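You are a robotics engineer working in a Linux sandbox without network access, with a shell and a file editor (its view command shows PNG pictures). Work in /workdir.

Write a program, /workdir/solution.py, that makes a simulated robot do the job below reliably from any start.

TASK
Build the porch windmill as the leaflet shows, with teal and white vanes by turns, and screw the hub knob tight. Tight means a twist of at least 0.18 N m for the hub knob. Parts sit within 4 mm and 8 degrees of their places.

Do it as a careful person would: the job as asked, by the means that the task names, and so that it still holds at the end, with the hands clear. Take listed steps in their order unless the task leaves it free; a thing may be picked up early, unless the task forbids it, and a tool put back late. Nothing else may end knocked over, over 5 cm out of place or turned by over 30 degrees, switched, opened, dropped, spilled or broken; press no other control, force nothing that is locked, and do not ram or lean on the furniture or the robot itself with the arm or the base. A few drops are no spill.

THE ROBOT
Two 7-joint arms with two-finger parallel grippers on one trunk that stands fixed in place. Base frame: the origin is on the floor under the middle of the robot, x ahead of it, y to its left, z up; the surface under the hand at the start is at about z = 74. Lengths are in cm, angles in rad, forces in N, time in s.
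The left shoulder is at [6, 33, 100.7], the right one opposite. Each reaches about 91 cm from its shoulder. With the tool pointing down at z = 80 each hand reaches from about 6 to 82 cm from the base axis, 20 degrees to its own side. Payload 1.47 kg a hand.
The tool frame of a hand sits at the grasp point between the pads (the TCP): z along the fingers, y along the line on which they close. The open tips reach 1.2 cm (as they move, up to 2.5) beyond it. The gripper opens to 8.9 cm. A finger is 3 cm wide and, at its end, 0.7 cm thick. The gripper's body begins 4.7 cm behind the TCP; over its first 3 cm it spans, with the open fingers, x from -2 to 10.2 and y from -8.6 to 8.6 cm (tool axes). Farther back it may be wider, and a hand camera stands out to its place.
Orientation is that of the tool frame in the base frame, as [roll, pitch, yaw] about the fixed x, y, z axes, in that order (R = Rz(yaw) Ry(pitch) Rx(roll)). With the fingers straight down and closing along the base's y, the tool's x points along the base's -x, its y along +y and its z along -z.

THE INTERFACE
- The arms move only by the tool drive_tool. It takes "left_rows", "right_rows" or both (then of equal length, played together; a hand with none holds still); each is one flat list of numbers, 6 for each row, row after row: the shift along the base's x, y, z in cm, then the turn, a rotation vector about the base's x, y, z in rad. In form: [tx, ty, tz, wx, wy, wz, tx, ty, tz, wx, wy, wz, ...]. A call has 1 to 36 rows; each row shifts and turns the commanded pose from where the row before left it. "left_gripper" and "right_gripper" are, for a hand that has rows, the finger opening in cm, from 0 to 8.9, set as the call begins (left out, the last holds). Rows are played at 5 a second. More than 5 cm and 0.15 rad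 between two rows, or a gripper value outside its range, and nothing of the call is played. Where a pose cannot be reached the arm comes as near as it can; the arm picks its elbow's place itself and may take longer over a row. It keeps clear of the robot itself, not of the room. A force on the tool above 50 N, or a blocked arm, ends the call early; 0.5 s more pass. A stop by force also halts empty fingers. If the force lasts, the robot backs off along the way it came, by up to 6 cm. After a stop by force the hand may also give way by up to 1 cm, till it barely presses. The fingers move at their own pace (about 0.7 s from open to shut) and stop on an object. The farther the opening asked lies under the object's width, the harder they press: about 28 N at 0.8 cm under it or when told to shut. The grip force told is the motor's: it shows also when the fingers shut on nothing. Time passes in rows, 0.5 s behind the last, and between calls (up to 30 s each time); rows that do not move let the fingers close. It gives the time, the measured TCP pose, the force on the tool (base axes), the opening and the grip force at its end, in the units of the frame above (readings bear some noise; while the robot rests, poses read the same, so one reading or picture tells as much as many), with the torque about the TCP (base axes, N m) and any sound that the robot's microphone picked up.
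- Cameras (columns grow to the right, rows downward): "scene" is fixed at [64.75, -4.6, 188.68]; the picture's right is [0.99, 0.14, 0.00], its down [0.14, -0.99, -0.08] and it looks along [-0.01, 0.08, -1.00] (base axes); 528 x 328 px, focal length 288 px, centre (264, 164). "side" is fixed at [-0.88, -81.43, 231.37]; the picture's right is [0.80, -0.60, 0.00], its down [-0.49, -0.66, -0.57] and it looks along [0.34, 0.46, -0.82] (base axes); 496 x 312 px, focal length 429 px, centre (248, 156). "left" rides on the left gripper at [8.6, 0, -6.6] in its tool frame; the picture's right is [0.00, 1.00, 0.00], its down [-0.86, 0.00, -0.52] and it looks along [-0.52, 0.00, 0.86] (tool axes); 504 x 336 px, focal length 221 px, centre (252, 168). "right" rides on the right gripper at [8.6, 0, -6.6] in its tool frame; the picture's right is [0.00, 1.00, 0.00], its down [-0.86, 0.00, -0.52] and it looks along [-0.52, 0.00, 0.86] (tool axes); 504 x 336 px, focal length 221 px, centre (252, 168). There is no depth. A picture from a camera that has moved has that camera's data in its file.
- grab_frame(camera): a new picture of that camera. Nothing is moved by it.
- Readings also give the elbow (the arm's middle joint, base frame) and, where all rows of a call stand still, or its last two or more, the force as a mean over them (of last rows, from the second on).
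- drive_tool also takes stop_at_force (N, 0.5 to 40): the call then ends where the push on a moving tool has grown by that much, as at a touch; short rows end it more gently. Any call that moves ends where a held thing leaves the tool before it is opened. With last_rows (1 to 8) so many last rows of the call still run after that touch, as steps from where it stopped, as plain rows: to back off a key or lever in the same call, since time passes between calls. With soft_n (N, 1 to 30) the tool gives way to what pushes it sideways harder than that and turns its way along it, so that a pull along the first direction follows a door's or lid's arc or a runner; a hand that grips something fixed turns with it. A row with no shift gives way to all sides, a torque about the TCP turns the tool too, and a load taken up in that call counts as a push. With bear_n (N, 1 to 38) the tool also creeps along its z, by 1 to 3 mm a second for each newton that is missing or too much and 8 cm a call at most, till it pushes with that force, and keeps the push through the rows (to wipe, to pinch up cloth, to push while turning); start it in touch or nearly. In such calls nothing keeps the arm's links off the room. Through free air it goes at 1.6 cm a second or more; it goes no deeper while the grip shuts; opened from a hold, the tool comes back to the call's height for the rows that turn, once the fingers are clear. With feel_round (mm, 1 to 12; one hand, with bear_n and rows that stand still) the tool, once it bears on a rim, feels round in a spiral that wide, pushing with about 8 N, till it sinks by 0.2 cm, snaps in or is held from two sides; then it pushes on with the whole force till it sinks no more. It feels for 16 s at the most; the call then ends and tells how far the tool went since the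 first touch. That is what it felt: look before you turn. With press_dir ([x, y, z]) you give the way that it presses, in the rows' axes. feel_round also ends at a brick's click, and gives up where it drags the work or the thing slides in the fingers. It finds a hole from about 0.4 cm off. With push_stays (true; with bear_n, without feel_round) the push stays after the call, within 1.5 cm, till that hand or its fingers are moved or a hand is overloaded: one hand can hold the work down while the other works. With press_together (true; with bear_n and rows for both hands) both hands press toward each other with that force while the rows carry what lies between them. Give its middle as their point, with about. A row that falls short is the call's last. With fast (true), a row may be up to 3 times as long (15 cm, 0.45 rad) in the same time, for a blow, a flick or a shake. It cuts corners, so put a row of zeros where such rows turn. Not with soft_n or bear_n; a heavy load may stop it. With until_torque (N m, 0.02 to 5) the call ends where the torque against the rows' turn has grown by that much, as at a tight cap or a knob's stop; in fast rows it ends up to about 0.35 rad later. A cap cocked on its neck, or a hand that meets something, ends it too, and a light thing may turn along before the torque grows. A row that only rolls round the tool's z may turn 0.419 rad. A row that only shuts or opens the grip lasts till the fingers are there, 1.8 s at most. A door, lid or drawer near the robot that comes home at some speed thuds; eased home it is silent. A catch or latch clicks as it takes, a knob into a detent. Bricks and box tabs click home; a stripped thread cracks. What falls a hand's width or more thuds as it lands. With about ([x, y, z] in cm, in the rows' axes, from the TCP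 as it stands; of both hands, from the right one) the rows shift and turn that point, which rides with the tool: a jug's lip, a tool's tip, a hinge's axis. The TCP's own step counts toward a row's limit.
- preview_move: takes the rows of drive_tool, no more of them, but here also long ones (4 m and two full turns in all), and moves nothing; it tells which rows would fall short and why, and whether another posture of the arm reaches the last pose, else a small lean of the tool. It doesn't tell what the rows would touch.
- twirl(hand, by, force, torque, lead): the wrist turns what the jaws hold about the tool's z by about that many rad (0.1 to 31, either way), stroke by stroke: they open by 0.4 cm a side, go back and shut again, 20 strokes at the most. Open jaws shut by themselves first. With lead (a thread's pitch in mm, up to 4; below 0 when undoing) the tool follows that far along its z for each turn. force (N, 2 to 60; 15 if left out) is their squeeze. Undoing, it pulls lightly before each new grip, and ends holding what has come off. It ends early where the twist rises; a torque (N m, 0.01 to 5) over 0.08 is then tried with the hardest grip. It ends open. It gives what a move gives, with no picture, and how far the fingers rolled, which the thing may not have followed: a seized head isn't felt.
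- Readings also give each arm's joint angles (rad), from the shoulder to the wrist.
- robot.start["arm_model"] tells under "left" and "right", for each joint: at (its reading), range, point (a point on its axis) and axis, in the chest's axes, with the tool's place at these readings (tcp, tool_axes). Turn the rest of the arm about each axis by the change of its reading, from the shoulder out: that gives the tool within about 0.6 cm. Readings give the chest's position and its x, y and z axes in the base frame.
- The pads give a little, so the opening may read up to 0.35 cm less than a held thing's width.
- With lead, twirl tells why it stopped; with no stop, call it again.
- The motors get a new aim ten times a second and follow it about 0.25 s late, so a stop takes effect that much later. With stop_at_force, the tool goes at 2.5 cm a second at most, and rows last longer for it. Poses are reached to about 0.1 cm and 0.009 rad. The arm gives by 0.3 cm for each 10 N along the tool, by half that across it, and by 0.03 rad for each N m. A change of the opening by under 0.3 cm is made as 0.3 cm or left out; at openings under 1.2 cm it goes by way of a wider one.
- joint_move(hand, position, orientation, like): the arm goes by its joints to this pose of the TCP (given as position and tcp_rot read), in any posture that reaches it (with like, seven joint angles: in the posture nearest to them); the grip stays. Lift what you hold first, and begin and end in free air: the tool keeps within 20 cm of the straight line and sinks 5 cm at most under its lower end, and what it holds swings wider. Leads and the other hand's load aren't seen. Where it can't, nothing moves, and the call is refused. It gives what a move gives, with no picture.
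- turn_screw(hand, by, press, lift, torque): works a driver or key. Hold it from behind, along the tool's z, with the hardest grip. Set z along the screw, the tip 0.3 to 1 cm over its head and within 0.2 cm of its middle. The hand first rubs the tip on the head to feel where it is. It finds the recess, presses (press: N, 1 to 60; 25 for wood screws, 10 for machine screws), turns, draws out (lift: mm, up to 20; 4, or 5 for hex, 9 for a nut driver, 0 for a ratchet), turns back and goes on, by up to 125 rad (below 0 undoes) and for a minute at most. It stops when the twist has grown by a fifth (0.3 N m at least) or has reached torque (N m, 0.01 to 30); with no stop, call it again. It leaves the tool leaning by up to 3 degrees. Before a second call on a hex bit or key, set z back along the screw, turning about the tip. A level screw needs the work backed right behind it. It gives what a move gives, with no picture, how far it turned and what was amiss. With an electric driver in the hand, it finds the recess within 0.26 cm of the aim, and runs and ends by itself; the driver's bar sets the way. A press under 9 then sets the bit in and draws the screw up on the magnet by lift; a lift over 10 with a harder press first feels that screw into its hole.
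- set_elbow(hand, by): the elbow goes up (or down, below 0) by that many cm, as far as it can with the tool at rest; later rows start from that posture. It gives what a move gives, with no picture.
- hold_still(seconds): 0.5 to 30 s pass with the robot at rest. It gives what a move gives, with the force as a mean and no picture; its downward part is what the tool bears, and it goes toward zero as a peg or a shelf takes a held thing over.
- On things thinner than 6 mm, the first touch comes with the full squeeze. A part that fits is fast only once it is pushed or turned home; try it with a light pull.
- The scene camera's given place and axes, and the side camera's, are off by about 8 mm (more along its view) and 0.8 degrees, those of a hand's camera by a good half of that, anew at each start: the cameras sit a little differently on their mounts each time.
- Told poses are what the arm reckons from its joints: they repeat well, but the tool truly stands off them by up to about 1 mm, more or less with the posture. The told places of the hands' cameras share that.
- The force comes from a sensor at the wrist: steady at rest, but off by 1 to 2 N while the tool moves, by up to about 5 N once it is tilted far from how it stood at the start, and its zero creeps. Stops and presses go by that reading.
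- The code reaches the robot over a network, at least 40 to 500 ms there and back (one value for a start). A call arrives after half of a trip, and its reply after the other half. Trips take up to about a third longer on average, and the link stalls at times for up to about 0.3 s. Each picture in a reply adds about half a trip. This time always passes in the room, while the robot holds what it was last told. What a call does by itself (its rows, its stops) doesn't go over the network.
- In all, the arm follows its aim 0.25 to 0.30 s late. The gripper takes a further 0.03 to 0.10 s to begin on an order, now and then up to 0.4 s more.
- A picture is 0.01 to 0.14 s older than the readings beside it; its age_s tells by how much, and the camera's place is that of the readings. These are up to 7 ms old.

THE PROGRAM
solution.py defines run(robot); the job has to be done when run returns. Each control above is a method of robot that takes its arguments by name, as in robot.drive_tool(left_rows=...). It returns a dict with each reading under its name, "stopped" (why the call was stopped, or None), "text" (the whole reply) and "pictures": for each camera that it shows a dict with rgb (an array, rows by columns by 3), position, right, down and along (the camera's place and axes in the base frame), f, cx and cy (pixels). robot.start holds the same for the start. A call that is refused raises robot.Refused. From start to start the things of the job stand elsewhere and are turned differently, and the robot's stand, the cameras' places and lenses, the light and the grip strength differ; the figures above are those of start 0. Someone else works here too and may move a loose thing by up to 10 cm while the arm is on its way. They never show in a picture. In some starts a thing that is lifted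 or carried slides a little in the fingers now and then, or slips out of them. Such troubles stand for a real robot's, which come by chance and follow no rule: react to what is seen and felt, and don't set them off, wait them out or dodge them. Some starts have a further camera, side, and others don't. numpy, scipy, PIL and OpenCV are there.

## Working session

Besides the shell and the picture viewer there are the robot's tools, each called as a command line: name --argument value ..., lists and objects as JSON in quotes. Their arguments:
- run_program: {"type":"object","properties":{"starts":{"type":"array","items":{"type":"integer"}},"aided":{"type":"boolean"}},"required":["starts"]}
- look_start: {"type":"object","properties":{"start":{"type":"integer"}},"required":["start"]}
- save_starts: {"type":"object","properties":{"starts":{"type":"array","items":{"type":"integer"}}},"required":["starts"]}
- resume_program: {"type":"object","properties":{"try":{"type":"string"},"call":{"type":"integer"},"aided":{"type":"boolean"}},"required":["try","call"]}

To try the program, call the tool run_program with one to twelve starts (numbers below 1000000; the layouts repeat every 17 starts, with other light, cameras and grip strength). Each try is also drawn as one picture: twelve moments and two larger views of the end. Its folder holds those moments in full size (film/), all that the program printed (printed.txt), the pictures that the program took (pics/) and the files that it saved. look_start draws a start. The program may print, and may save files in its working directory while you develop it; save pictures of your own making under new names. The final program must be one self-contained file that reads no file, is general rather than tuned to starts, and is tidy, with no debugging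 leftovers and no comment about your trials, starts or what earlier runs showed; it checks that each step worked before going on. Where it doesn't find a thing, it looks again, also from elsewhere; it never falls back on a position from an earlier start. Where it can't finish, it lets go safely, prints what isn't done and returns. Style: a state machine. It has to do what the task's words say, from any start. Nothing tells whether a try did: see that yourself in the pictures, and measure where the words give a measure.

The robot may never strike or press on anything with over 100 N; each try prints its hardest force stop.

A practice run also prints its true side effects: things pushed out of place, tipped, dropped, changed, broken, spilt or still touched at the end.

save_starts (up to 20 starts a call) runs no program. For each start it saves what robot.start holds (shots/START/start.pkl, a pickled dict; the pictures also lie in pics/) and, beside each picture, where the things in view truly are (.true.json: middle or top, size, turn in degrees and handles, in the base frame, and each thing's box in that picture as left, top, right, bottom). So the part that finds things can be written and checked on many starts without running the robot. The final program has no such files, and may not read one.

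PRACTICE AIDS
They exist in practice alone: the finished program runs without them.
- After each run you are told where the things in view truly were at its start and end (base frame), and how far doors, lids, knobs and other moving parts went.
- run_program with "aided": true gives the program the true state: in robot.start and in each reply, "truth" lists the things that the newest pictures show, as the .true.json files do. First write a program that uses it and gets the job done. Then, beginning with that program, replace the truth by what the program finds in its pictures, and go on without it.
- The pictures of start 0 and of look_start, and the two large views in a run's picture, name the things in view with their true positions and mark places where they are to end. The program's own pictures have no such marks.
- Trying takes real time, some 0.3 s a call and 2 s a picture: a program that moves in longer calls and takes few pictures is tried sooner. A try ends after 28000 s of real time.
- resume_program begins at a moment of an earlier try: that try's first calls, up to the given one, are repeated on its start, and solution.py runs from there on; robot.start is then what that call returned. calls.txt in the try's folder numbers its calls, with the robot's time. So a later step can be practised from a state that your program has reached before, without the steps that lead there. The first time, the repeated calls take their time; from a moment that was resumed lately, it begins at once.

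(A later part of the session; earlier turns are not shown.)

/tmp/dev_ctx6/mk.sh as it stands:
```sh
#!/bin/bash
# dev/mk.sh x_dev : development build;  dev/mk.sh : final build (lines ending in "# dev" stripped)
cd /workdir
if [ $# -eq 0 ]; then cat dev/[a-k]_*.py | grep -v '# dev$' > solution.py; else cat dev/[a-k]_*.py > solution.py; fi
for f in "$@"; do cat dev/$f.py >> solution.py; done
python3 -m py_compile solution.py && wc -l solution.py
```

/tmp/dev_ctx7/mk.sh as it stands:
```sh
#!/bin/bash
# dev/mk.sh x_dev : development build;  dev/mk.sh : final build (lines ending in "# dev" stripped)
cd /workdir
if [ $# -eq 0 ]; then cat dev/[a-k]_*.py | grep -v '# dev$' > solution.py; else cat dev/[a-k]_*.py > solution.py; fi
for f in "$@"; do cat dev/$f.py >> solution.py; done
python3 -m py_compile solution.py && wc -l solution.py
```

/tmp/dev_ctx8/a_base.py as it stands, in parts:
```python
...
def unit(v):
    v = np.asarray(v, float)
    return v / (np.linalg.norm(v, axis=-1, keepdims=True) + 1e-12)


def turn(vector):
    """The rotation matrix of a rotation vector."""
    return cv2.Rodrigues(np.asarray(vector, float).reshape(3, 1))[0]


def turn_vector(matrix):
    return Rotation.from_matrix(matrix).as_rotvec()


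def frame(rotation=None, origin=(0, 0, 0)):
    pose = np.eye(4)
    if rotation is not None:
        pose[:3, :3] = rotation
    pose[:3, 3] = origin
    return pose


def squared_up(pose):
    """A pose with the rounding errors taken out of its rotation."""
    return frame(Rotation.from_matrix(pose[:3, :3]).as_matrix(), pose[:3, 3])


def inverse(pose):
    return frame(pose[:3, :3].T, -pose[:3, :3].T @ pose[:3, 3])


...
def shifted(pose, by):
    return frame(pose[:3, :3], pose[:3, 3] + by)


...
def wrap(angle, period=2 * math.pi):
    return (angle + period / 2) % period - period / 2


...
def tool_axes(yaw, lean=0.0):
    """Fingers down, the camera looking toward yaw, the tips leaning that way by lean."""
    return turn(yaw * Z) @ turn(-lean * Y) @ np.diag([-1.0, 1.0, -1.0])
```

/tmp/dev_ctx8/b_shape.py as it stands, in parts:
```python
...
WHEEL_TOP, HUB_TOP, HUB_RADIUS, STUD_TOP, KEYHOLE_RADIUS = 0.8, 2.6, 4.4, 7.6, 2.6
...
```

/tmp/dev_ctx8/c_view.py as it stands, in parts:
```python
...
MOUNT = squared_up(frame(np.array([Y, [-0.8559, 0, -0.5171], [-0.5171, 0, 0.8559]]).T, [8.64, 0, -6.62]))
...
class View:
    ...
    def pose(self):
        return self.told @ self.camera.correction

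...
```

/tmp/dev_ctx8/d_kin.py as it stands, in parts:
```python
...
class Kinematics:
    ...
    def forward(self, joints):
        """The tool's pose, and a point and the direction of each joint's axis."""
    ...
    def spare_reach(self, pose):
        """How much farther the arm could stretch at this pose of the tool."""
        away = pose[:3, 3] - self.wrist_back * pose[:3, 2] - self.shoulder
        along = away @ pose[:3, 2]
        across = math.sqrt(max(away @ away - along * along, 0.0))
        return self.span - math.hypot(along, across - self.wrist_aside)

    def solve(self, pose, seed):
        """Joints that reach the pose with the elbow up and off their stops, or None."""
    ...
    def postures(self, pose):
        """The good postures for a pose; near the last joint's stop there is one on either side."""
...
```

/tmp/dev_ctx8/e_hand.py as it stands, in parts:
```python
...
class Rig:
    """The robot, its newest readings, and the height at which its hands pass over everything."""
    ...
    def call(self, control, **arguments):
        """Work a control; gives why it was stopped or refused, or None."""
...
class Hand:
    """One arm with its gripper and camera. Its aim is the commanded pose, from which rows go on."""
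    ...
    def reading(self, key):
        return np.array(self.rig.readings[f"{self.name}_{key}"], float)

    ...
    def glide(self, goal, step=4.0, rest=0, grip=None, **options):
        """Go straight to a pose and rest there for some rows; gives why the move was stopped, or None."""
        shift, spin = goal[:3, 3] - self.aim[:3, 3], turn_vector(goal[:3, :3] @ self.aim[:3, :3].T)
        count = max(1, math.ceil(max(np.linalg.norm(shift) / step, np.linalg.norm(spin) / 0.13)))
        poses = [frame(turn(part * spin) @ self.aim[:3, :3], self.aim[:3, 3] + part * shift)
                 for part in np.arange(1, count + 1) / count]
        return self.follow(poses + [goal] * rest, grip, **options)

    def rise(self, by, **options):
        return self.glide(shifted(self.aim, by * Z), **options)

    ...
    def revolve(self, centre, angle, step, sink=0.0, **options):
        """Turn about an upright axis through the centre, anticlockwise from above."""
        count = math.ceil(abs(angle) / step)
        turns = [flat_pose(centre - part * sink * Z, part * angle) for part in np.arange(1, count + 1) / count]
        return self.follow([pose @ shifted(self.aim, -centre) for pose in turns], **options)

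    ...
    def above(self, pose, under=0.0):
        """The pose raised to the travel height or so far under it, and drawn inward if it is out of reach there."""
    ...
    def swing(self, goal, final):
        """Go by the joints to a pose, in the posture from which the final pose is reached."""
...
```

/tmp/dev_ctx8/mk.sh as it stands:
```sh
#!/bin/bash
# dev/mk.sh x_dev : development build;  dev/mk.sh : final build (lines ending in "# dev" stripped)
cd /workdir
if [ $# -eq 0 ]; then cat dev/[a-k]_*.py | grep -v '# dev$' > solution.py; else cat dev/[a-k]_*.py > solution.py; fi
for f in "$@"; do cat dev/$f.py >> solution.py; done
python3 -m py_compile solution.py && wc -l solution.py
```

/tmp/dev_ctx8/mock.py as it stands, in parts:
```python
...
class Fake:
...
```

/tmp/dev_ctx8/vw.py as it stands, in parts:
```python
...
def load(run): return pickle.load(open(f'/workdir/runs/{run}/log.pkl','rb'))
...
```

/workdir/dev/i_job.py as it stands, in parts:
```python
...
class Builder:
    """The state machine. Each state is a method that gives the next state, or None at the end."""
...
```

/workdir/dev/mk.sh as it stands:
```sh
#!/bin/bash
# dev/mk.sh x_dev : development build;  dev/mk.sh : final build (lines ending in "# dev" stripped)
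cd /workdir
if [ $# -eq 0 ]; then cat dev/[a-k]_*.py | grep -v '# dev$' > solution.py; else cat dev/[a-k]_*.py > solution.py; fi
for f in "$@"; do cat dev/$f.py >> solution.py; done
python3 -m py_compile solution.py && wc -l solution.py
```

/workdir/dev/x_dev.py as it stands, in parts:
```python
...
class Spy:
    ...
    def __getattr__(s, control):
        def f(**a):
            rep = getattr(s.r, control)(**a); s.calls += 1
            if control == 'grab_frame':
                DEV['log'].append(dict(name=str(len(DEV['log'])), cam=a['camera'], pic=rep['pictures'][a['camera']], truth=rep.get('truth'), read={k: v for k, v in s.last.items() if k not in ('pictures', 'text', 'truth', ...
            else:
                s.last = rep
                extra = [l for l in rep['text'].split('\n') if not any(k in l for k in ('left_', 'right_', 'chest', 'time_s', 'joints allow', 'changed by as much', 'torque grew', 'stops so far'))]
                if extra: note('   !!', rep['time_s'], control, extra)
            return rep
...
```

```bash
cd /workdir && cat > dev/x_p1.py <<'EOF'


np.set_printoptions(precision=2, suppress=True, linewidth=250)
def note(*a): pass
def run(robot):
    robot.start['arm_model'] = robot.start.get('arm_model') or MODEL
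    rig = Rig(robot); h = Hand(rig, 'right'); rig.height = 75 + STUD_TOP + 8
    print('start', h.pose[:3, 3], h.reading('joint angles'), h.opening, h.reading('elbow'))
    print(h.glide(h.above(h.aim)))
    print('up', h.pose[:3, 3], h.reading('joint angles'), h.reading('elbow'))
    print('postures', h.kinematics.postures(h.pose))
    for yaw in (-0.75, 0.0, 0.75, 1.5, -1.5, 2.3, -2.3, 3.1):
        for xy in ((66, -11), (44, -13), (55, -35)):
            goal = frame(tool_axes(yaw), [*xy, rig.height])
            s = h.swing(goal, goal)
            print(yaw, xy, h.kinematics.postures(goal)[:1], s, h.reading('joint angles'))
            if not s: return
EOF
python3 - <<'EOF'
import pickle
s=pickle.load(open('/workdir/shots/7/start.pkl','rb'))
open('/workdir/dev/x_model.py','w').write('\nMODEL = '+repr(s['arm_model'])+'\n')
EOF
cut -c1-200 dev/x_model.py; dev/mk.sh x_model x_p1
```

```text
MODEL = {'left': {'at': [1.06954, -0.43843, -0.39776, 2.07991, -0.16563, 1.47079, -2.41833], 'range': [[-3.05433, 3.05433], [-2.02458, 2.05949], [-3.05433, 3.05433], [-0.05236, 3.15905], [-3.05433, 3.
2057 solution.py
```

resume_program --try "035_start211" --call 297 --aided false

```text
start 211: the program ran to its end; ended at 487 s after 3 calls; force stops 0; side effects: windmill vane is still touched; picture: runs/036_start211/film.png
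truly, at the start (base frame, cm): windmill back middle [62.7, -7.0, 78.7], turned -89.0 degrees; windmill vane middle [54.3, 12.8, 76.3], turned 1.0 degrees; windmill vane middle [70.3, 13.2, 76.3], turned 1.0 degrees; windmill vane middle [54.0, 22.5, 76.3], turned 1.0 degrees; windmill vane middle [70.0, 22.9, 76.3], turned 1.0 degrees; windmill vane middle [53.8, 32.2, 76.3], turned 1.0 degrees; windmill vane middle [72.3, 36.0, 76.3], turned 133.0 degrees; windmill vane middle [51.0, -32.1, 76.3], turned -16.0 degrees; windmill vane middle [45.4, -46.4, 76.1], turned 140.0 degrees; spoked hoop middle [69.5, -31.9, 76.1], turned -89.0 degrees; hub disc middle [78.3, -47.7, 75.4], turned -138.0 degrees; barn star middle [66.8, -51.0, 75.4], turned -56.0 degrees; hub knob middle [60.2, -58.2, 75.3], turned -90.0 degrees; project board middle [62.7, -7.0, 74.4], turned -89.0 degrees
truly, at the end (base frame, cm): windmill back middle [62.7, -7.0, 78.7], turned -89.0 degrees; windmill vane middle [54.7, -7.2, 77.1], turned -178.0 degrees; windmill vane middle [56.8, -1.4, 77.1], turned 137.0 degrees; windmill vane middle [57.1, -12.8, 77.1], turned -133.0 degrees; windmill vane middle [62.9, -15.0, 77.1], turned -89.0 degrees; windmill vane middle [62.5, 1.1, 77.1], turned 91.0 degrees; windmill vane middle [70.8, -6.8, 77.1], turned 2.0 degrees; windmill vane middle [68.2, -1.2, 77.1], turned 47.0 degrees; windmill vane middle [41.8, -11.0, 88.6], turned 137.0 degrees; spoked hoop middle [69.5, -31.9, 76.1], turned -89.0 degrees; hub disc middle [78.3, -47.7, 75.4], turned -138.0 degrees; barn star middle [66.8, -51.0, 75.4], turned -56.0 degrees; hub knob middle [60.2, -58.2, 75.3], turned -90.0 degrees; project board middle [62.7, -7.0, 74.4], turned -89.0 degrees
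start [ 46.94 -48.24  81.62] [-0.7   0.05  0.35  2.6   0.41  0.22  3.08] 1.28 [ 12.   -35.7  129.71]
None
up [ 46.98 -48.3   90.7 ] [ 1.38  0.72 -1.88  2.44  1.1   0.96  2.64] [ 14.4  -16.11 123.71]
postures [array([ 0.12, -0.22, -0.52,  2.54,  0.01,  0.51, -2.88]), array([-1.43, -0.36,  1.03,  2.49,  0.72,  0.66,  2.89])]
-0.75 (66, -11) [array([ 0.35,  0.64,  0.  ,  1.32, -0.  ,  1.18, -2.04])] joint_move was refused: it found no way there; nothing moved [ 1.38  0.72 -1.88  2.44  1.1   0.96  2.64]
-0.75 (44, -13) [array([ 0.48, -0.06,  0.  ,  2.29, -0.  ,  0.91, -1.91])] None [ 0.6  -0.06 -0.11  2.29 -0.    0.91 -1.91]
```

```bash
cd /workdir && grep -h -A1 "^pick" runs/03[014]_*/out.txt | grep "^pick" | grep "open 2.9\|open 2.0" | sed 's/\[/ /;s/\]/ /' | awk '{y=$12; if (y<0) y=-y; print (y>90?"normal":"flipped")}' | sort | uniq -c
for f in runs/023_start38 runs/024_start56 runs/026_start63 runs/027_start80 runs/028_start103; do echo $f; grep -B4 -A3 refused $f/out.txt | cut -c1-160; done
cat > dev/x_p1.py <<'EOF'


np.set_printoptions(precision=2, suppress=True, linewidth=250)
def note(*a): pass
def run(robot):
    robot.start['arm_model'] = robot.start.get('arm_model') or MODEL
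    rig = Rig(robot); h = Hand(rig, 'right'); rig.height = 75 + STUD_TOP + 8
    def show(name, s=None): print(name, s, rig.readings['time_s'], h.pose[:3, 3], h.reading('joint angles'), h.reading('elbow'), h.opening)
    show('up', h.glide(h.above(h.aim)))
    show('up', h.rise(6))
    for k in range(3):
        show('unwind', h.revolve(h.aim[:3, 3], math.copysign(0.6, h.roll), 0.13))
    show('elbow', rig.call('set_elbow', hand='right', by=30))
    print('postures', h.kinematics.postures(h.pose))
    goal = frame(tool_axes(-0.75), [66, -11, rig.height])
    show('swing', h.swing(goal, goal))
EOF
dev/mk.sh x_model x_p1
```

```text
      3 flipped
    332 normal
runs/023_start38
[84.77 22.44 90.24] [ 0.21  0.94 -0.05  1.   -0.25  0.74 -2.53] [ 37.99 -51.96  98.31] [  1.9  -30.61 130.1 ]
ok None [ 43.9 -15.3  90.4] [ 1.15  0.8  -0.12  1.09 -0.36  1.53 -0.98] [array([ 1.15,  0.81, -0.12,  1.09, -0.36,  1.53, -0.98])]
joint_move was refused: it found no way there; nothing moved [ 43.9 -15.3  90.4] -1.05 []
  via joint_move was refused: it found no way there; nothing moved
ok None [ 40.  -15.3  90.4] [ 1.16  0.33 -0.09  1.92 -0.65  0.75 -1.61] [array([ 1.21,  0.33, -0.14,  1.92, -0.63,  0.75, -1.62])]
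ok None [43.  20.  90.4] [ 0.53 -0.14  0.06  2.44 -0.64  0.99 -1.11] [array([ 0.55, -0.14,  0.04,  2.44, -0.64,  0.98, -1.11])]
   !! 311.1 joint_move ['heard: thud', 'stopped (left hand): the held thing left the tool; the commanded pose is now the measured one']
runs/024_start56
== hover 499.5
no way 87.33 2.7 [ 50.72 -40.    81.47] [70.36 -1.65 86.88] -2.7
no way 87.37 -3.58 [ 50.72 -40.    81.47] [70.36 -1.65 86.88] -2.7
way None
SETBACK the right hand did not get to its goal: joint_move was refused: it found no way there; nothing moved
== recover 501.7
== stage 503.6
no way 88.04 0.84 [ 50.78 -39.94  93.54] [44.86 16.27 81.4 ] -2.72
runs/026_start63
seated [-0.04 -0.02  0.06 -0.64 -0.73  0.25] 0.88 ('TRUE', [68.0, 6.9, 77.1], 45.0, 0)
   #139
== select 886.6
== inspect 886.6
SETBACK the right hand did not get to its goal: joint_move was refused: it found no way there; nothing moved
== recover 892.3
recover [ 37.99 -52.   101.55]
== review 896.4
runs/027_start80
   #58
== select 387.0
   snap 245 7
== inspect 387.0
SETBACK the right hand did not get to its goal: joint_move was refused: it found no way there; nothing moved
== recover 392.5
recover [ 37.97 -52.   101.47]
== review 397.8
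runs/028_start103
== stage 592.5
no way 92.15 -2.69 [49.01  1.33 81.18] [ 36.85 -16.88  85.71] -2.98
no way 88.64 3.59 [49.01  1.33 81.18] [ 36.85 -16.88  85.71] -2.98
way None
SETBACK the right hand did not get to its goal: joint_move was refused: it found no way there; nothing moved
== recover 594.8
== stage 596.5
no way 92.52 -2.17 [48.96  1.31 93.52] [ 39.31 -16.3   85.71] -2.52
no way 88.64 4.12 [48.96  1.31 93.52] [ 39.31 -16.3   85.71] -2.52
way None
SETBACK the right hand did not get to its goal: joint_move was refused: it found no way there; nothing moved
== recover 596.5
== stage 598.6
way [85.8 86.8 88.3 88.6 88.6 88.1]
2056 solution.py
```

resume_program --try "035_start211" --call 297 --aided false

```text
start 211: the program ran to its end; ended at 488 s after 7 calls; force stops 0; side effects: windmill vane is still touched; picture: runs/037_start211/film.png
truly, at the start (base frame, cm): windmill back middle [62.7, -7.0, 78.7], turned -89.0 degrees; windmill vane middle [54.3, 12.8, 76.3], turned 1.0 degrees; windmill vane middle [70.3, 13.2, 76.3], turned 1.0 degrees; windmill vane middle [54.0, 22.5, 76.3], turned 1.0 degrees; windmill vane middle [70.0, 22.9, 76.3], turned 1.0 degrees; windmill vane middle [53.8, 32.2, 76.3], turned 1.0 degrees; windmill vane middle [72.3, 36.0, 76.3], turned 133.0 degrees; windmill vane middle [51.0, -32.1, 76.3], turned -16.0 degrees; windmill vane middle [45.4, -46.4, 76.1], turned 140.0 degrees; spoked hoop middle [69.5, -31.9, 76.1], turned -89.0 degrees; hub disc middle [78.3, -47.7, 75.4], turned -138.0 degrees; barn star middle [66.8, -51.0, 75.4], turned -56.0 degrees; hub knob middle [60.2, -58.2, 75.3], turned -90.0 degrees; project board middle [62.7, -7.0, 74.4], turned -89.0 degrees
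truly, at the end (base frame, cm): windmill back middle [62.7, -7.0, 78.7], turned -89.0 degrees; windmill vane middle [54.7, -7.2, 77.1], turned -178.0 degrees; windmill vane middle [56.8, -1.4, 77.1], turned 137.0 degrees; windmill vane middle [57.1, -12.8, 77.1], turned -133.0 degrees; windmill vane middle [62.9, -15.0, 77.1], turned -89.0 degrees; windmill vane middle [62.5, 1.1, 77.1], turned 91.0 degrees; windmill vane middle [70.8, -6.8, 77.1], turned 2.0 degrees; windmill vane middle [68.2, -1.2, 77.1], turned 47.0 degrees; windmill vane middle [45.6, -50.3, 94.0], turned -117.0 degrees; spoked hoop middle [69.5, -31.9, 76.1], turned -89.0 degrees; hub disc middle [78.3, -47.7, 75.4], turned -138.0 degrees; barn star middle [66.8, -51.0, 75.4], turned -56.0 degrees; hub knob middle [60.2, -58.2, 75.3], turned -90.0 degrees; yellow t-shirt middle [56.7, -67.9, 77.4], its own corners (two of the hem, then the upper outer ends) [[66.4, -64.7, 74.3], [57.2, -64.4, 74.1], [49.8, -60.7, 74.4], [60.1, -77.4, 74.1]], the middle of its top edge [47.2, -72.0, 75.1], 23% lying open
up None 480.7 [ 46.96 -48.28  90.7 ] [ 1.38  0.72 -1.88  2.44  1.11  0.96  2.64] [ 14.39 -16.09 123.7 ] 1.28
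up None 481.8 [ 47.   -48.28  96.7 ] [ 1.42  0.77 -2.04  2.36  1.    1.13  2.71] [ 13.41 -15.11 123.3 ] 1.28
unwind None 483.5 [ 46.97 -48.34  96.61] [ 1.4   0.52 -2.03  2.27  0.84  1.18  2.18] [ 12.81 -21.41 127.3 ] 1.28
unwind None 485.2 [ 47.02 -48.33  96.71] [ 1.31  0.25 -1.9   2.12  0.57  1.24  1.77] [ 12.18 -28.79 129.51] 1.28
unwind None 486.9 [ 46.99 -48.31  96.6 ] [ 1.39 -0.2  -1.79  1.98  0.06  1.31  1.6 ] [  9.78 -40.6  129.2 ] 1.28
elbow None 487.9 [ 46.97 -48.35  96.6 ] [ 1.39 -0.19 -1.79  1.98  0.07  1.31  1.6 ] [  9.78 -40.6  129.2 ] 1.28
postures [array([-0.49,  0.05,  0.01,  1.97,  0.24,  1.33,  1.45])]
swing joint_move was refused: it found no way there; nothing moved 487.9 [ 46.97 -48.35  96.6 ] [ 1.39 -0.19 -1.79  1.98  0.07  1.31  1.6 ] [  9.78 -40.6  129.2 ] 1.28
```

```bash
cd /workdir && cat > /tmp/r211.py <<'EOF'
exec(open('/workdir/dev/mock.py').read())
B=Builder(Fake(pickle.load(open('/workdir/shots/7/start.pkl','rb'))))
K=B.hands[1].kinematics
def path(a,b):
    a,b=np.array(a),np.array(b)
    P=[K.forward(a+(b-a)*t)[0] for t in np.linspace(0,1,21)]
    p=np.array([x[:3,3] for x in P]); d=unit(p[-1]-p[0]); r=p-p[0]
    print('dev',np.linalg.norm(r-np.outer(r@d,d),axis=1).max().round(1),'sink',(min(p[0,2],p[-1,2])-p[:,2].min()).round(1),'tilt',max(math.degrees(math.acos(-x[2,2])) for x in P), p[::4].round(0).tolist())
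path([1.38,0.72,-1.88,2.44,1.1,0.96,2.64],[0.35,0.64,0,1.32,0,1.18,-2.04])
path([1.38,0.72,-1.88,2.44,1.1,0.96,2.64],[0.6,-0.06,-0.11,2.29,0,0.91,-1.91])
path([1.39,-0.19,-1.79,1.98,0.07,1.31,1.6],[0.35,0.64,0,1.32,0,1.18,-2.04])
for z in (90.6,93.6):
    a=K.postures(frame(tool_axes(math.radians(-40)),[50.7,-40,z])); print(a)
print(K.postures(frame(tool_axes(math.pi),[38,-52,98.6])))
path(K.postures(frame(tool_axes(math.pi),[38,-52,98.6]))[0],[-0.365, -0.628, -0.007,  3.013,  0.648,  0.312, -0.951])
EOF
python3 /tmp/r211.py; grep -B30 -A40 refused runs/030_start124/out.txt | grep "^pick\|^white\|^== \|way" | cut -c1-200 | head -30; cat runs/037_start211/calls.txt | tail
```

```text
dev 10.2 sink 10.1 tilt 18.02494406038025 [[47.0, -48.0, 91.0], [51.0, -43.0, 86.0], [55.0, -35.0, 82.0], [58.0, -27.0, 80.0], [62.0, -18.0, 83.0], [66.0, -11.0, 91.0]]
dev 12.7 sink 12.3 tilt 18.02494406038025 [[47.0, -48.0, 91.0], [45.0, -42.0, 82.0], [43.0, -34.0, 79.0], [43.0, -26.0, 79.0], [43.0, -19.0, 84.0], [44.0, -13.0, 91.0]]
dev 12.6 sink 0.0 tilt 18.078244892762033 [[47.0, -48.0, 97.0], [53.0, -44.0, 104.0], [58.0, -36.0, 106.0], [63.0, -28.0, 103.0], [65.0, -19.0, 97.0], [66.0, -11.0, 91.0]]
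[array([-0.156,  0.015, -0.   ,  2.208,  0.   ,  0.918, -2.599])]
[array([-0.156, -0.024, -0.   ,  2.161,  0.   ,  1.005, -2.599])]
[array([-0.537, -0.342, -0.   ,  2.33 , -0.   ,  1.154, -0.537])]
dev 3.4 sink 0.0 tilt 30.751768492538016 [[38.0, -52.0, 99.0], [40.0, -49.0, 96.0], [40.0, -47.0, 95.0], [40.0, -45.0, 93.0], [39.0, -45.0, 91.0], [38.0, -45.0, 89.0]]
way [82.2 86.  87.3 87.3 87.3 87.3 87.3]
== lower 362.1
== verify 369.2
== select 374.9
== inspect 374.9
white vane [ 45.9  -38.17  75.75] moved [-0.09 -0.01  0.08] match 0.88 tilt 11.75
== approach 385.8
pick right cost 1.5 open 2.9 [  -2.33   -0.     -3.4     7.85    0.   -179.83] change [ 0.02  0.04 -0.1   0.41 -0.37 -0.05] 0.89
== grasp 393.3
== weigh_up 401.2
== hover 402.2
no way 87.38 2.69 [ 50.7  -40.03  81.52] [70.46 -1.6  86.95] -2.71
no way 87.42 -3.59 [ 50.7  -40.03  81.52] [70.46 -1.6  86.95] -2.71
way None
SETBACK the right hand did not get to its goal: joint_move was refused: it found no way there; nothing moved 
== recover 404.0
== stage 405.4
no way 83.52 1.37 [ 50.7  -40.04  93.59] [ 44.28 -13.19  81.45] -2.72
no way 83.52 -4.92 [ 50.7  -40.04  93.59] [ 44.28 -13.19  81.45] -2.72
way None
== review 420.1
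== select 432.7
== inspect 432.7
white vane [ 41.49 -17.94  75.62] moved [-0.    0.03  0.03] match 0.95 tilt 0.26
== approach 444.1
pick left cost 0.9 open 2.9 [  -2.33    0.     -3.4     7.85    0.   -179.83] change [-0.02  0.02 -0.06  0.06 -0.18  0.01] 0.94
== grasp 456.3
== weigh_up 463.7
== hover 464.7
way [82.3 86.2 87.4 87.4 87.4]
294 474.8 s drive_tool
295 476.2 s drive_tool
296 477.2 s drive_tool
297 477.4 s grab_frame
298 480.7 s drive_tool
299 481.8 s drive_tool
300 483.5 s drive_tool
301 485.2 s drive_tool
302 486.9 s drive_tool
303 487.9 s set_elbow
```

```bash
cd /workdir && cat > dev/x_p1.py <<'EOF'


np.set_printoptions(precision=2, suppress=True, linewidth=250)
def note(*a): pass
def run(robot):
    rig = Rig(robot); h = Hand(rig, 'right'); rig.height = 75 + STUD_TOP + 8
    out = open('out.txt', 'w')
    def show(name, s=None): print(name, 'REFUSED' if s and 'refused' in s else s, rig.readings['time_s'], h.pose[:3, 3], h.reading('joint angles'), h.opening, file=out, flush=True)
    show('up', h.glide(h.above(h.aim)))
    show('up', h.rise(6))
    show('unwind', h.revolve(h.aim[:3, 3], math.copysign(1.8, h.roll), 0.13))
    base = frame(tool_axes(-2.0), [50, -42, 93])
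    show('base', h.swing(base, base))
    for yaw, xyz in [(-0.75, (66, -11, 90.6)), (-0.75, (66, -11, 95)), (-0.75, (66, -11, 100)), (-2.0, (66, -11, 90.6)), (3.1, (66, -11, 90.6)), (2.0, (66, -11, 90.6)), (0.75, (66, -11, 90.6)),
                     (-0.75, (58, -11, 90.6)), (-0.75, (50, -11, 90.6)), (-0.75, (66, -30, 90.6)), (2.0, (70.4, -1.6, 90.6)), (2.0, (70.4, -1.6, 95)), (0.75, (44, 16, 90.6)), (3.1, (44, 16, 90.6))]:
        goal = frame(tool_axes(yaw), xyz)
        s = h.swing(goal, goal)
        show(f'{yaw} {xyz} {h.kinematics.postures(goal)[:1]}', s)
        if not s: show('   back', h.swing(base, base))
EOF
dev/mk.sh x_p1
```

```text
2057 solution.py
```

resume_program --try "035_start211" --call 297 --aided false

```text
start 211: the program ran to its end; ended at 488 s after 18 calls; force stops 0; side effects: windmill vane is still touched; picture: runs/038_start211/film.png
truly, at the start (base frame, cm): windmill back middle [62.7, -7.0, 78.7], turned -89.0 degrees; windmill vane middle [54.3, 12.8, 76.3], turned 1.0 degrees; windmill vane middle [70.3, 13.2, 76.3], turned 1.0 degrees; windmill vane middle [54.0, 22.5, 76.3], turned 1.0 degrees; windmill vane middle [70.0, 22.9, 76.3], turned 1.0 degrees; windmill vane middle [53.8, 32.2, 76.3], turned 1.0 degrees; windmill vane middle [72.3, 36.0, 76.3], turned 133.0 degrees; windmill vane middle [51.0, -32.1, 76.3], turned -16.0 degrees; windmill vane middle [45.4, -46.4, 76.1], turned 140.0 degrees; spoked hoop middle [69.5, -31.9, 76.1], turned -89.0 degrees; hub disc middle [78.3, -47.7, 75.4], turned -138.0 degrees; barn star middle [66.8, -51.0, 75.4], turned -56.0 degrees; hub knob middle [60.2, -58.2, 75.3], turned -90.0 degrees; project board middle [62.7, -7.0, 74.4], turned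 -89.0 degrees
truly, at the end (base frame, cm): windmill back middle [62.7, -7.0, 78.7], turned -89.0 degrees; windmill vane middle [54.7, -7.2, 77.1], turned -178.0 degrees; windmill vane middle [56.8, -1.4, 77.1], turned 137.0 degrees; windmill vane middle [57.1, -12.8, 77.1], turned -133.0 degrees; windmill vane middle [62.9, -15.0, 77.1], turned -89.0 degrees; windmill vane middle [62.5, 1.1, 77.1], turned 91.0 degrees; windmill vane middle [70.8, -6.8, 77.1], turned 2.0 degrees; windmill vane middle [68.2, -1.2, 77.1], turned 47.0 degrees; windmill vane middle [45.6, -50.3, 94.0], turned -117.0 degrees; spoked hoop middle [69.5, -31.9, 76.1], turned -89.0 degrees; hub disc middle [78.3, -47.7, 75.4], turned -138.0 degrees; barn star middle [66.8, -51.0, 75.4], turned -56.0 degrees; hub knob middle [60.2, -58.2, 75.3], turned -90.0 degrees; yellow t-shirt middle [56.7, -67.9, 77.4], its own corners (two of the hem, then the upper outer ends) [[66.4, -64.7, 74.3], [57.2, -64.4, 74.1], [49.8, -60.7, 74.4], [60.1, -77.4, 74.1]], the middle of its top edge [47.2, -72.0, 75.1], 23% lying open
```

```bash
cd /workdir && cat runs/038_start211/out.txt
```

```text
up None 480.7 [ 46.96 -48.28  90.7 ] [ 1.38  0.72 -1.88  2.44  1.11  0.96  2.64] 1.28
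up None 481.8 [ 47.   -48.28  96.7 ] [ 1.42  0.77 -2.04  2.36  1.    1.13  2.71] 1.28
unwind None 485.3 [ 47.04 -48.3   96.63] [ 1.37 -0.2  -1.77  1.98  0.06  1.3   1.61] 1.28
base REFUSED 485.3 [ 47.04 -48.3   96.63] [ 1.37 -0.2  -1.77  1.98  0.06  1.3   1.61] 1.28
-0.75 (66, -11, 90.6) [array([ 0.35,  0.64,  0.  ,  1.32, -0.  ,  1.18, -2.04])] REFUSED 485.3 [ 47.04 -48.3   96.63] [ 1.37 -0.2  -1.77  1.98  0.06  1.3   1.61] 1.28
-0.75 (66, -11, 95) [array([ 0.35,  0.62,  0.  ,  1.23, -0.  ,  1.3 , -2.04])] REFUSED 485.3 [ 47.04 -48.3   96.63] [ 1.37 -0.2  -1.77  1.98  0.06  1.3   1.61] 1.28
-0.75 (66, -11, 100) [array([ 0.35,  0.62,  0.  ,  1.08, -0.  ,  1.44, -2.04])] REFUSED 485.3 [ 47.04 -48.3   96.63] [ 1.37 -0.2  -1.77  1.98  0.06  1.3   1.61] 1.28
-2.0 (66, -11, 90.6) [array([ 0.35,  0.64, -0.  ,  1.32,  0.  ,  1.18, -0.79])] REFUSED 485.3 [ 47.04 -48.3   96.63] [ 1.37 -0.2  -1.77  1.98  0.06  1.3   1.61] 1.28
3.1 (66, -11, 90.6) [array([ 0.35,  0.64,  0.  ,  1.32, -0.  ,  1.18,  0.39])] REFUSED 485.3 [ 47.04 -48.3   96.63] [ 1.37 -0.2  -1.77  1.98  0.06  1.3   1.61] 1.28
2.0 (66, -11, 90.6) [array([ 0.35,  0.64,  0.  ,  1.32, -0.  ,  1.18,  1.49])] REFUSED 485.3 [ 47.04 -48.3   96.63] [ 1.37 -0.2  -1.77  1.98  0.06  1.3   1.61] 1.28
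0.75 (66, -11, 90.6) [array([ 0.35,  0.64, -0.  ,  1.32, -0.  ,  1.18,  2.74])] REFUSED 485.3 [ 47.04 -48.3   96.63] [ 1.37 -0.2  -1.77  1.98  0.06  1.3   1.61] 1.28
-0.75 (58, -11, 90.6) [array([ 0.4 ,  0.37,  0.  ,  1.74, -0.  ,  1.03, -1.99])] REFUSED 485.3 [ 47.04 -48.3   96.63] [ 1.37 -0.2  -1.77  1.98  0.06  1.3   1.61] 1.28
-0.75 (50, -11, 90.6) [array([ 0.46,  0.14,  0.  ,  2.05, -0.  ,  0.95, -1.93])] REFUSED 485.3 [ 47.04 -48.3   96.63] [ 1.37 -0.2  -1.77  1.98  0.06  1.3   1.61] 1.28
-0.75 (66, -30, 90.6) [array([ 0.05,  0.49,  0.  ,  1.55, -0.  ,  1.1 , -2.34])] REFUSED 485.3 [ 47.04 -48.3   96.63] [ 1.37 -0.2  -1.77  1.98  0.06  1.3   1.61] 1.28
2.0 (70.4, -1.6, 90.6) [] REFUSED 485.3 [ 47.04 -48.3   96.63] [ 1.37 -0.2  -1.77  1.98  0.06  1.3   1.61] 1.28
2.0 (70.4, -1.6, 95) [] REFUSED 485.3 [ 47.04 -48.3   96.63] [ 1.37 -0.2  -1.77  1.98  0.06  1.3   1.61] 1.28
0.75 (44, 16, 90.6) [array([ 0.68,  0.58,  0.31,  1.44, -0.19,  1.15, -2.87])] REFUSED 485.3 [ 47.04 -48.3   96.63] [ 1.37 -0.2  -1.77  1.98  0.06  1.3   1.61] 1.28
3.1 (44, 16, 90.6) [array([ 0.91,  0.56,  0.  ,  1.44, -0.  ,  1.14,  0.95])] REFUSED 485.3 [ 47.04 -48.3   96.63] [ 1.37 -0.2  -1.77  1.98  0.06  1.3   1.61] 1.28
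```

```bash
cd /workdir && for f in runs/030_start126 runs/031_start143 runs/031_start160 runs/034_start194; do echo $f; grep -A12 "^white vane \[ 4[45]" $f/out.txt | grep "^pick\|way\|^white\|SETB\|stage" | cut -c1-170; done; echo; grep -h -A1 "^way None" runs/02[4-9]_*/out.txt runs/03[0-4]_*/out.txt | grep -v "^way None\|^--" | cut -c1-70 | sed 's/hold.*/hold/' | sort | uniq -c; grep -h "^way \[" runs/02[4-9]_*/out.txt runs/03[0-4]_*/out.txt | wc -l;  grep -h -B2 -A1 "^way None" runs/03[0-4]_*/out.txt | cut -c1-100 | head -120
```

```text
runs/030_start126
runs/031_start143
runs/031_start160
runs/034_start194

      1    !! 558.4 joint_move ['heard: thud', 'stopped (right hand): the held
      1    !! 586.1 joint_move ['heard: thud', 'stopped (right hand): the held
      4 SETBACK the right hand did not get to its goal: joint_move was refused
     30 hold
875
no way 87.23 0.09 [66.24  8.73 81.26] [67.89 -8.01 86.86] 0.74
no way 87.23 -6.19 [66.24  8.73 81.26] [67.89 -8.01 86.86] 0.74
way None
hold [-0.01  0.01  0.01  0.14  0.42 -0.22] [0.75 0.89 0.84] 1.33
--
no way 87.38 2.69 [ 50.7  -40.03  81.52] [70.46 -1.6  86.95] -2.71
no way 87.42 -3.59 [ 50.7  -40.03  81.52] [70.46 -1.6  86.95] -2.71
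way None
SETBACK the right hand did not get to its goal: joint_move was refused: it found no way there; nothi
--
no way 83.52 1.37 [ 50.7  -40.04  93.59] [ 44.28 -13.19  81.45] -2.72
no way 83.52 -4.92 [ 50.7  -40.04  93.59] [ 44.28 -13.19  81.45] -2.72
way None
hold [-0.01  0.05 -0.01  0.12 -0.12 -0.33] [0.69 0.71 0.68 0.66 0.65 0.09 0.21] 1.33
--
no way 87.31 3.03 [ 46.94 -48.07  81.68] [ 66.47 -10.54  86.84] 3.07
no way 87.34 -3.25 [ 46.94 -48.07  81.68] [ 66.47 -10.54  86.84] 3.07
way None
   !! 558.4 joint_move ['heard: thud', 'stopped (right hand): the held thing left the tool; the comm
--
no way 87.23 3.04 [ 46.91 -48.28  81.64] [ 66.4  -10.45  86.74] 3.08
no way 87.26 -3.25 [ 46.91 -48.28  81.64] [ 66.4  -10.45  86.74] 3.08
way None
hold [-0.07  0.    0.12  0.07  4.15  0.2 ] [0.27 0.4  0.69 0.67 0.67 0.22 0.64] 1.29
--
no way 87.22 3.03 [ 46.93 -48.29  81.62] [ 66.44 -10.56  86.76] 3.08
no way 87.25 -3.25 [ 46.93 -48.29  81.62] [ 66.44 -10.56  86.76] 3.08
way None
hold [0. 0. 0. 0. 0. 0.] [ 0.8   0.77  0.72  0.7   0.7  -0.03  0.23] 1.27
--
no way 87.41 3.04 [ 47.05 -48.23  81.86] [ 66.47 -10.48  86.89] 3.05
no way 87.44 -3.25 [ 47.05 -48.23  81.86] [ 66.47 -10.48  86.89] 3.05
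way None
hold [0. 0. 0. 0. 0. 0.] [0.74 0.74 0.69 0.67 0.66 0.23 0.4 ] 1.27
--
no way 83.07 -0.6 [ 43.26 -37.51  80.27] [ 38.43 -21.91  81.03] -0.56
no way 83.07 5.68 [ 43.26 -37.51  80.27] [ 38.43 -21.91  81.03] -0.56
way None
hold [0. 0. 0. 0. 0. 0.] [0.56 0.52 0.49 0.24 0.24 0.   0.13] 1.32
```

```bash
cd /workdir && grep -l "^no way 87.2. 3.0" runs/03*/out.txt; cat dev/x_resume.py; cat > /tmp/r211.py <<'EOF'
exec(open('/workdir/dev/mock.py').read())
import json
B=Builder(Fake(pickle.load(open('/workdir/shots/7/start.pkl','rb'))))
K=B.hands[1].kinematics
j=json.load(open(f'/workdir/runs/035_start211/pics/338_right.json'))
start=squared_up(frame(np.array([j['right'],j['down'],j['along']]).T,j['position']))@inverse(MOUNT)
def trial(start,goal,j0,top):
    shift=(goal-start)[:3,3]
    short = wrap(math.atan2(goal[1, 1], goal[0, 1]) - math.atan2(start[1, 1], start[0, 1]))
    for spin in (short, short - math.copysign(2 * math.pi, short)):
        tilt = turn_vector((turn(spin * Z) @ start[:3, :3]).T @ goal[:3, :3])
        steps = np.arange(2 + int(max(np.linalg.norm(shift) / 2.5, (abs(spin) + np.linalg.norm(tilt)) / 0.13)))
        poses = [frame(turn(part * spin * Z) @ start[:3, :3] @ turn(part * tilt),(start[:3, 3] + part * shift) * [1, 1, 0]) for part in steps / steps[-1]]
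        joints=np.array(j0); print('spin',spin)
        for k,p in enumerate(poses):
            p=shifted(p,min(top,start[2,3]+1+k)*Z)
            joints=K.solve(p,joints)
            if k%2==0 or joints is None: print('  ',k,p[:3,3],round(K.spare_reach(p),1),joints)
            if joints is None: break
trial(start,frame(tool_axes(math.radians(133)),[66.4,-10.5,86.8]),[-0.7,0.05,0.35,2.6,0.41,0.22,3.08],87.3)
EOF
python3 /tmp/r211.py
```

```text
runs/031_start143/out.txt
runs/031_start160/out.txt


def restore(B, run, time):
    maps, snaps = pickle.load(open(f'/workdir/runs/{run}/snaps.pkl', 'rb'))
    s = min(snaps, key=lambda s: abs(s['time'] - time)); K = {k.name: k for k in KINDS}
    T = B.table = Table.__new__(Table); T.__dict__.update(maps); T.back = s['back']; T.mirages = []
    T.fitted, T.loose = ([Part(K[n], p, m) for n, p, m in s[key]] for key in ('fitted', 'loose'))
    for h, (h.camera.correction, h.camera.gains, offsets, h.aim, h.parked) in zip(B.hands, s['hands']):
        h.camera.offsets.extend(offsets)
    B.hand = B.hands[s['hand'] == 'right']; B.rig.height = T.level + STUD_TOP + 8.0
    return s
def survey(self):
    run = open('/workdir/tmp/resume.txt').read().split()[0]
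    s = restore(self, run, self.rig.readings['time_s']); note('restored', run, s['calls'], s['time'], self.rig.readings['time_s'])
    return self.select
Builder.survey = survey
spin 2.9714523600416634
   0 [ 47.018 -48.282  82.684] 35.3 None
spin -3.311732947137923
   0 [ 47.018 -48.282  82.684] 35.3 None
```

```bash
cd /workdir && sed -i 's/joints=K.solve(p,joints)/new=K.solve(p,joints); joints=joints if new is None else new/; s/if k%2==0 or joints is None: print(.*/print("  ",k,p[:3,3],round(K.spare_reach(p),1),new)/; s/if joints is None: break/if new is None and k>6: break/' /tmp/r211.py && python3 /tmp/r211.py; grep -B3 -A25 "^pick.*open 2.9.*  *-\?[0-9]\.[0-9]*\] change" runs/03[014]_*/out.txt | grep "pick\|lowered\|seated" | cut -c1-200
```

```text
spin 2.9714523600416634
   0 [ 47.018 -48.282  82.684] 35.3 None
   1 [ 47.764 -46.829  83.684] 34.4 [-0.396 -0.004  0.066  2.563  0.407  0.334  3.002]
   2 [ 48.509 -45.376  84.684] 33.4 [-0.428 -0.017  0.121  2.529  0.386  0.406  2.94 ]
   3 [ 49.255 -43.923  85.684] 32.3 [-0.335 -0.024  0.052  2.491  0.362  0.475  2.881]
   4 [ 50.    -42.469  86.684] 31.2 [-0.258 -0.026 -0.001  2.449  0.34   0.542  2.82 ]
   5 [ 50.746 -41.016  87.3  ] 30.0 [-0.235 -0.015  0.004  2.407  0.326  0.597  2.752]
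   6 [ 51.491 -39.563  87.3  ] 28.9 [-0.212  0.011  0.01   2.368  0.318  0.633  2.679]
   7 [ 52.236 -38.11   87.3  ] 27.8 [-0.187  0.039  0.016  2.327  0.306  0.669  2.608]
   8 [ 52.982 -36.657  87.3  ] 26.7 [-0.162  0.068  0.022  2.285  0.292  0.703  2.539]
   9 [ 53.727 -35.204  87.3  ] 25.5 [-0.137  0.098  0.027  2.24   0.275  0.736  2.472]
   10 [ 54.473 -33.75   87.3  ] 24.3 [-0.108  0.13   0.03   2.195  0.256  0.768  2.406]
   11 [ 55.218 -32.297  87.3  ] 23.1 [-0.079  0.162  0.033  2.147  0.236  0.8    2.34 ]
   12 [ 55.964 -30.844  87.3  ] 21.9 [-0.05   0.194  0.036  2.099  0.216  0.83   2.274]
   13 [ 56.709 -29.391  87.3  ] 20.7 [-0.018  0.228  0.035  2.049  0.195  0.859  2.207]
   14 [ 57.455 -27.938  87.3  ] 19.5 [0.013 0.261 0.035 1.999 0.175 0.887 2.14 ]
   15 [ 58.2   -26.485  87.3  ] 18.4 [0.045 0.295 0.035 1.948 0.154 0.914 2.071]
   16 [ 58.945 -25.032  87.3  ] 17.2 [0.076 0.33  0.034 1.896 0.134 0.94  2.001]
   17 [ 59.691 -23.578  87.3  ] 16.1 [0.108 0.364 0.032 1.843 0.114 0.964 1.929]
   18 [ 60.436 -22.125  87.3  ] 14.9 [0.139 0.399 0.029 1.79  0.095 0.986 1.855]
   19 [ 61.182 -20.672  87.3  ] 13.8 [0.17  0.433 0.027 1.736 0.078 1.007 1.779]
   20 [ 61.927 -19.219  87.3  ] 12.8 [0.2   0.468 0.024 1.682 0.061 1.027 1.7  ]
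   21 [ 62.673 -17.766  87.3  ] 11.7 [0.228 0.503 0.02  1.628 0.046 1.045 1.619]
   22 [ 63.418 -16.313  87.3  ] 10.7 [0.256 0.539 0.017 1.572 0.033 1.061 1.536]
   23 [ 64.164 -14.859  87.3  ] 9.8 [0.283 0.574 0.014 1.516 0.021 1.076 1.451]
   24 [ 64.909 -13.406  87.3  ] 8.8 [0.308 0.611 0.011 1.459 0.01  1.09  1.363]
   25 [ 65.655 -11.953  87.3  ] 7.9 [0.331 0.648 0.008 1.4   0.002 1.104 1.272]
   26 [ 66.4 -10.5  87.3] 6.9 [ 0.352  0.686  0.006  1.339 -0.004  1.117  1.179]
spin -3.311732947137923
   0 [ 47.018 -48.282  82.684] 35.3 None
   1 [ 47.71  -46.933  83.684] 35.0 [-1.867 -0.369  1.595  2.521  0.978  0.485  2.866]
   2 [ 48.403 -45.583  84.684] 34.5 [-1.827 -0.871  1.51   2.462  1.314  0.892  2.867]
   3 [ 49.095 -44.234  85.684] 33.7 [-1.867 -1.476  1.376  2.423  1.565  1.434  2.996]
   4 [ 49.787 -42.885  86.684] 32.7 None
   5 [ 50.479 -41.535  87.3  ] 31.6 None
   6 [ 51.171 -40.186  87.3  ] 30.4 None
   7 [ 51.864 -38.836  87.3  ] 29.2 None
```

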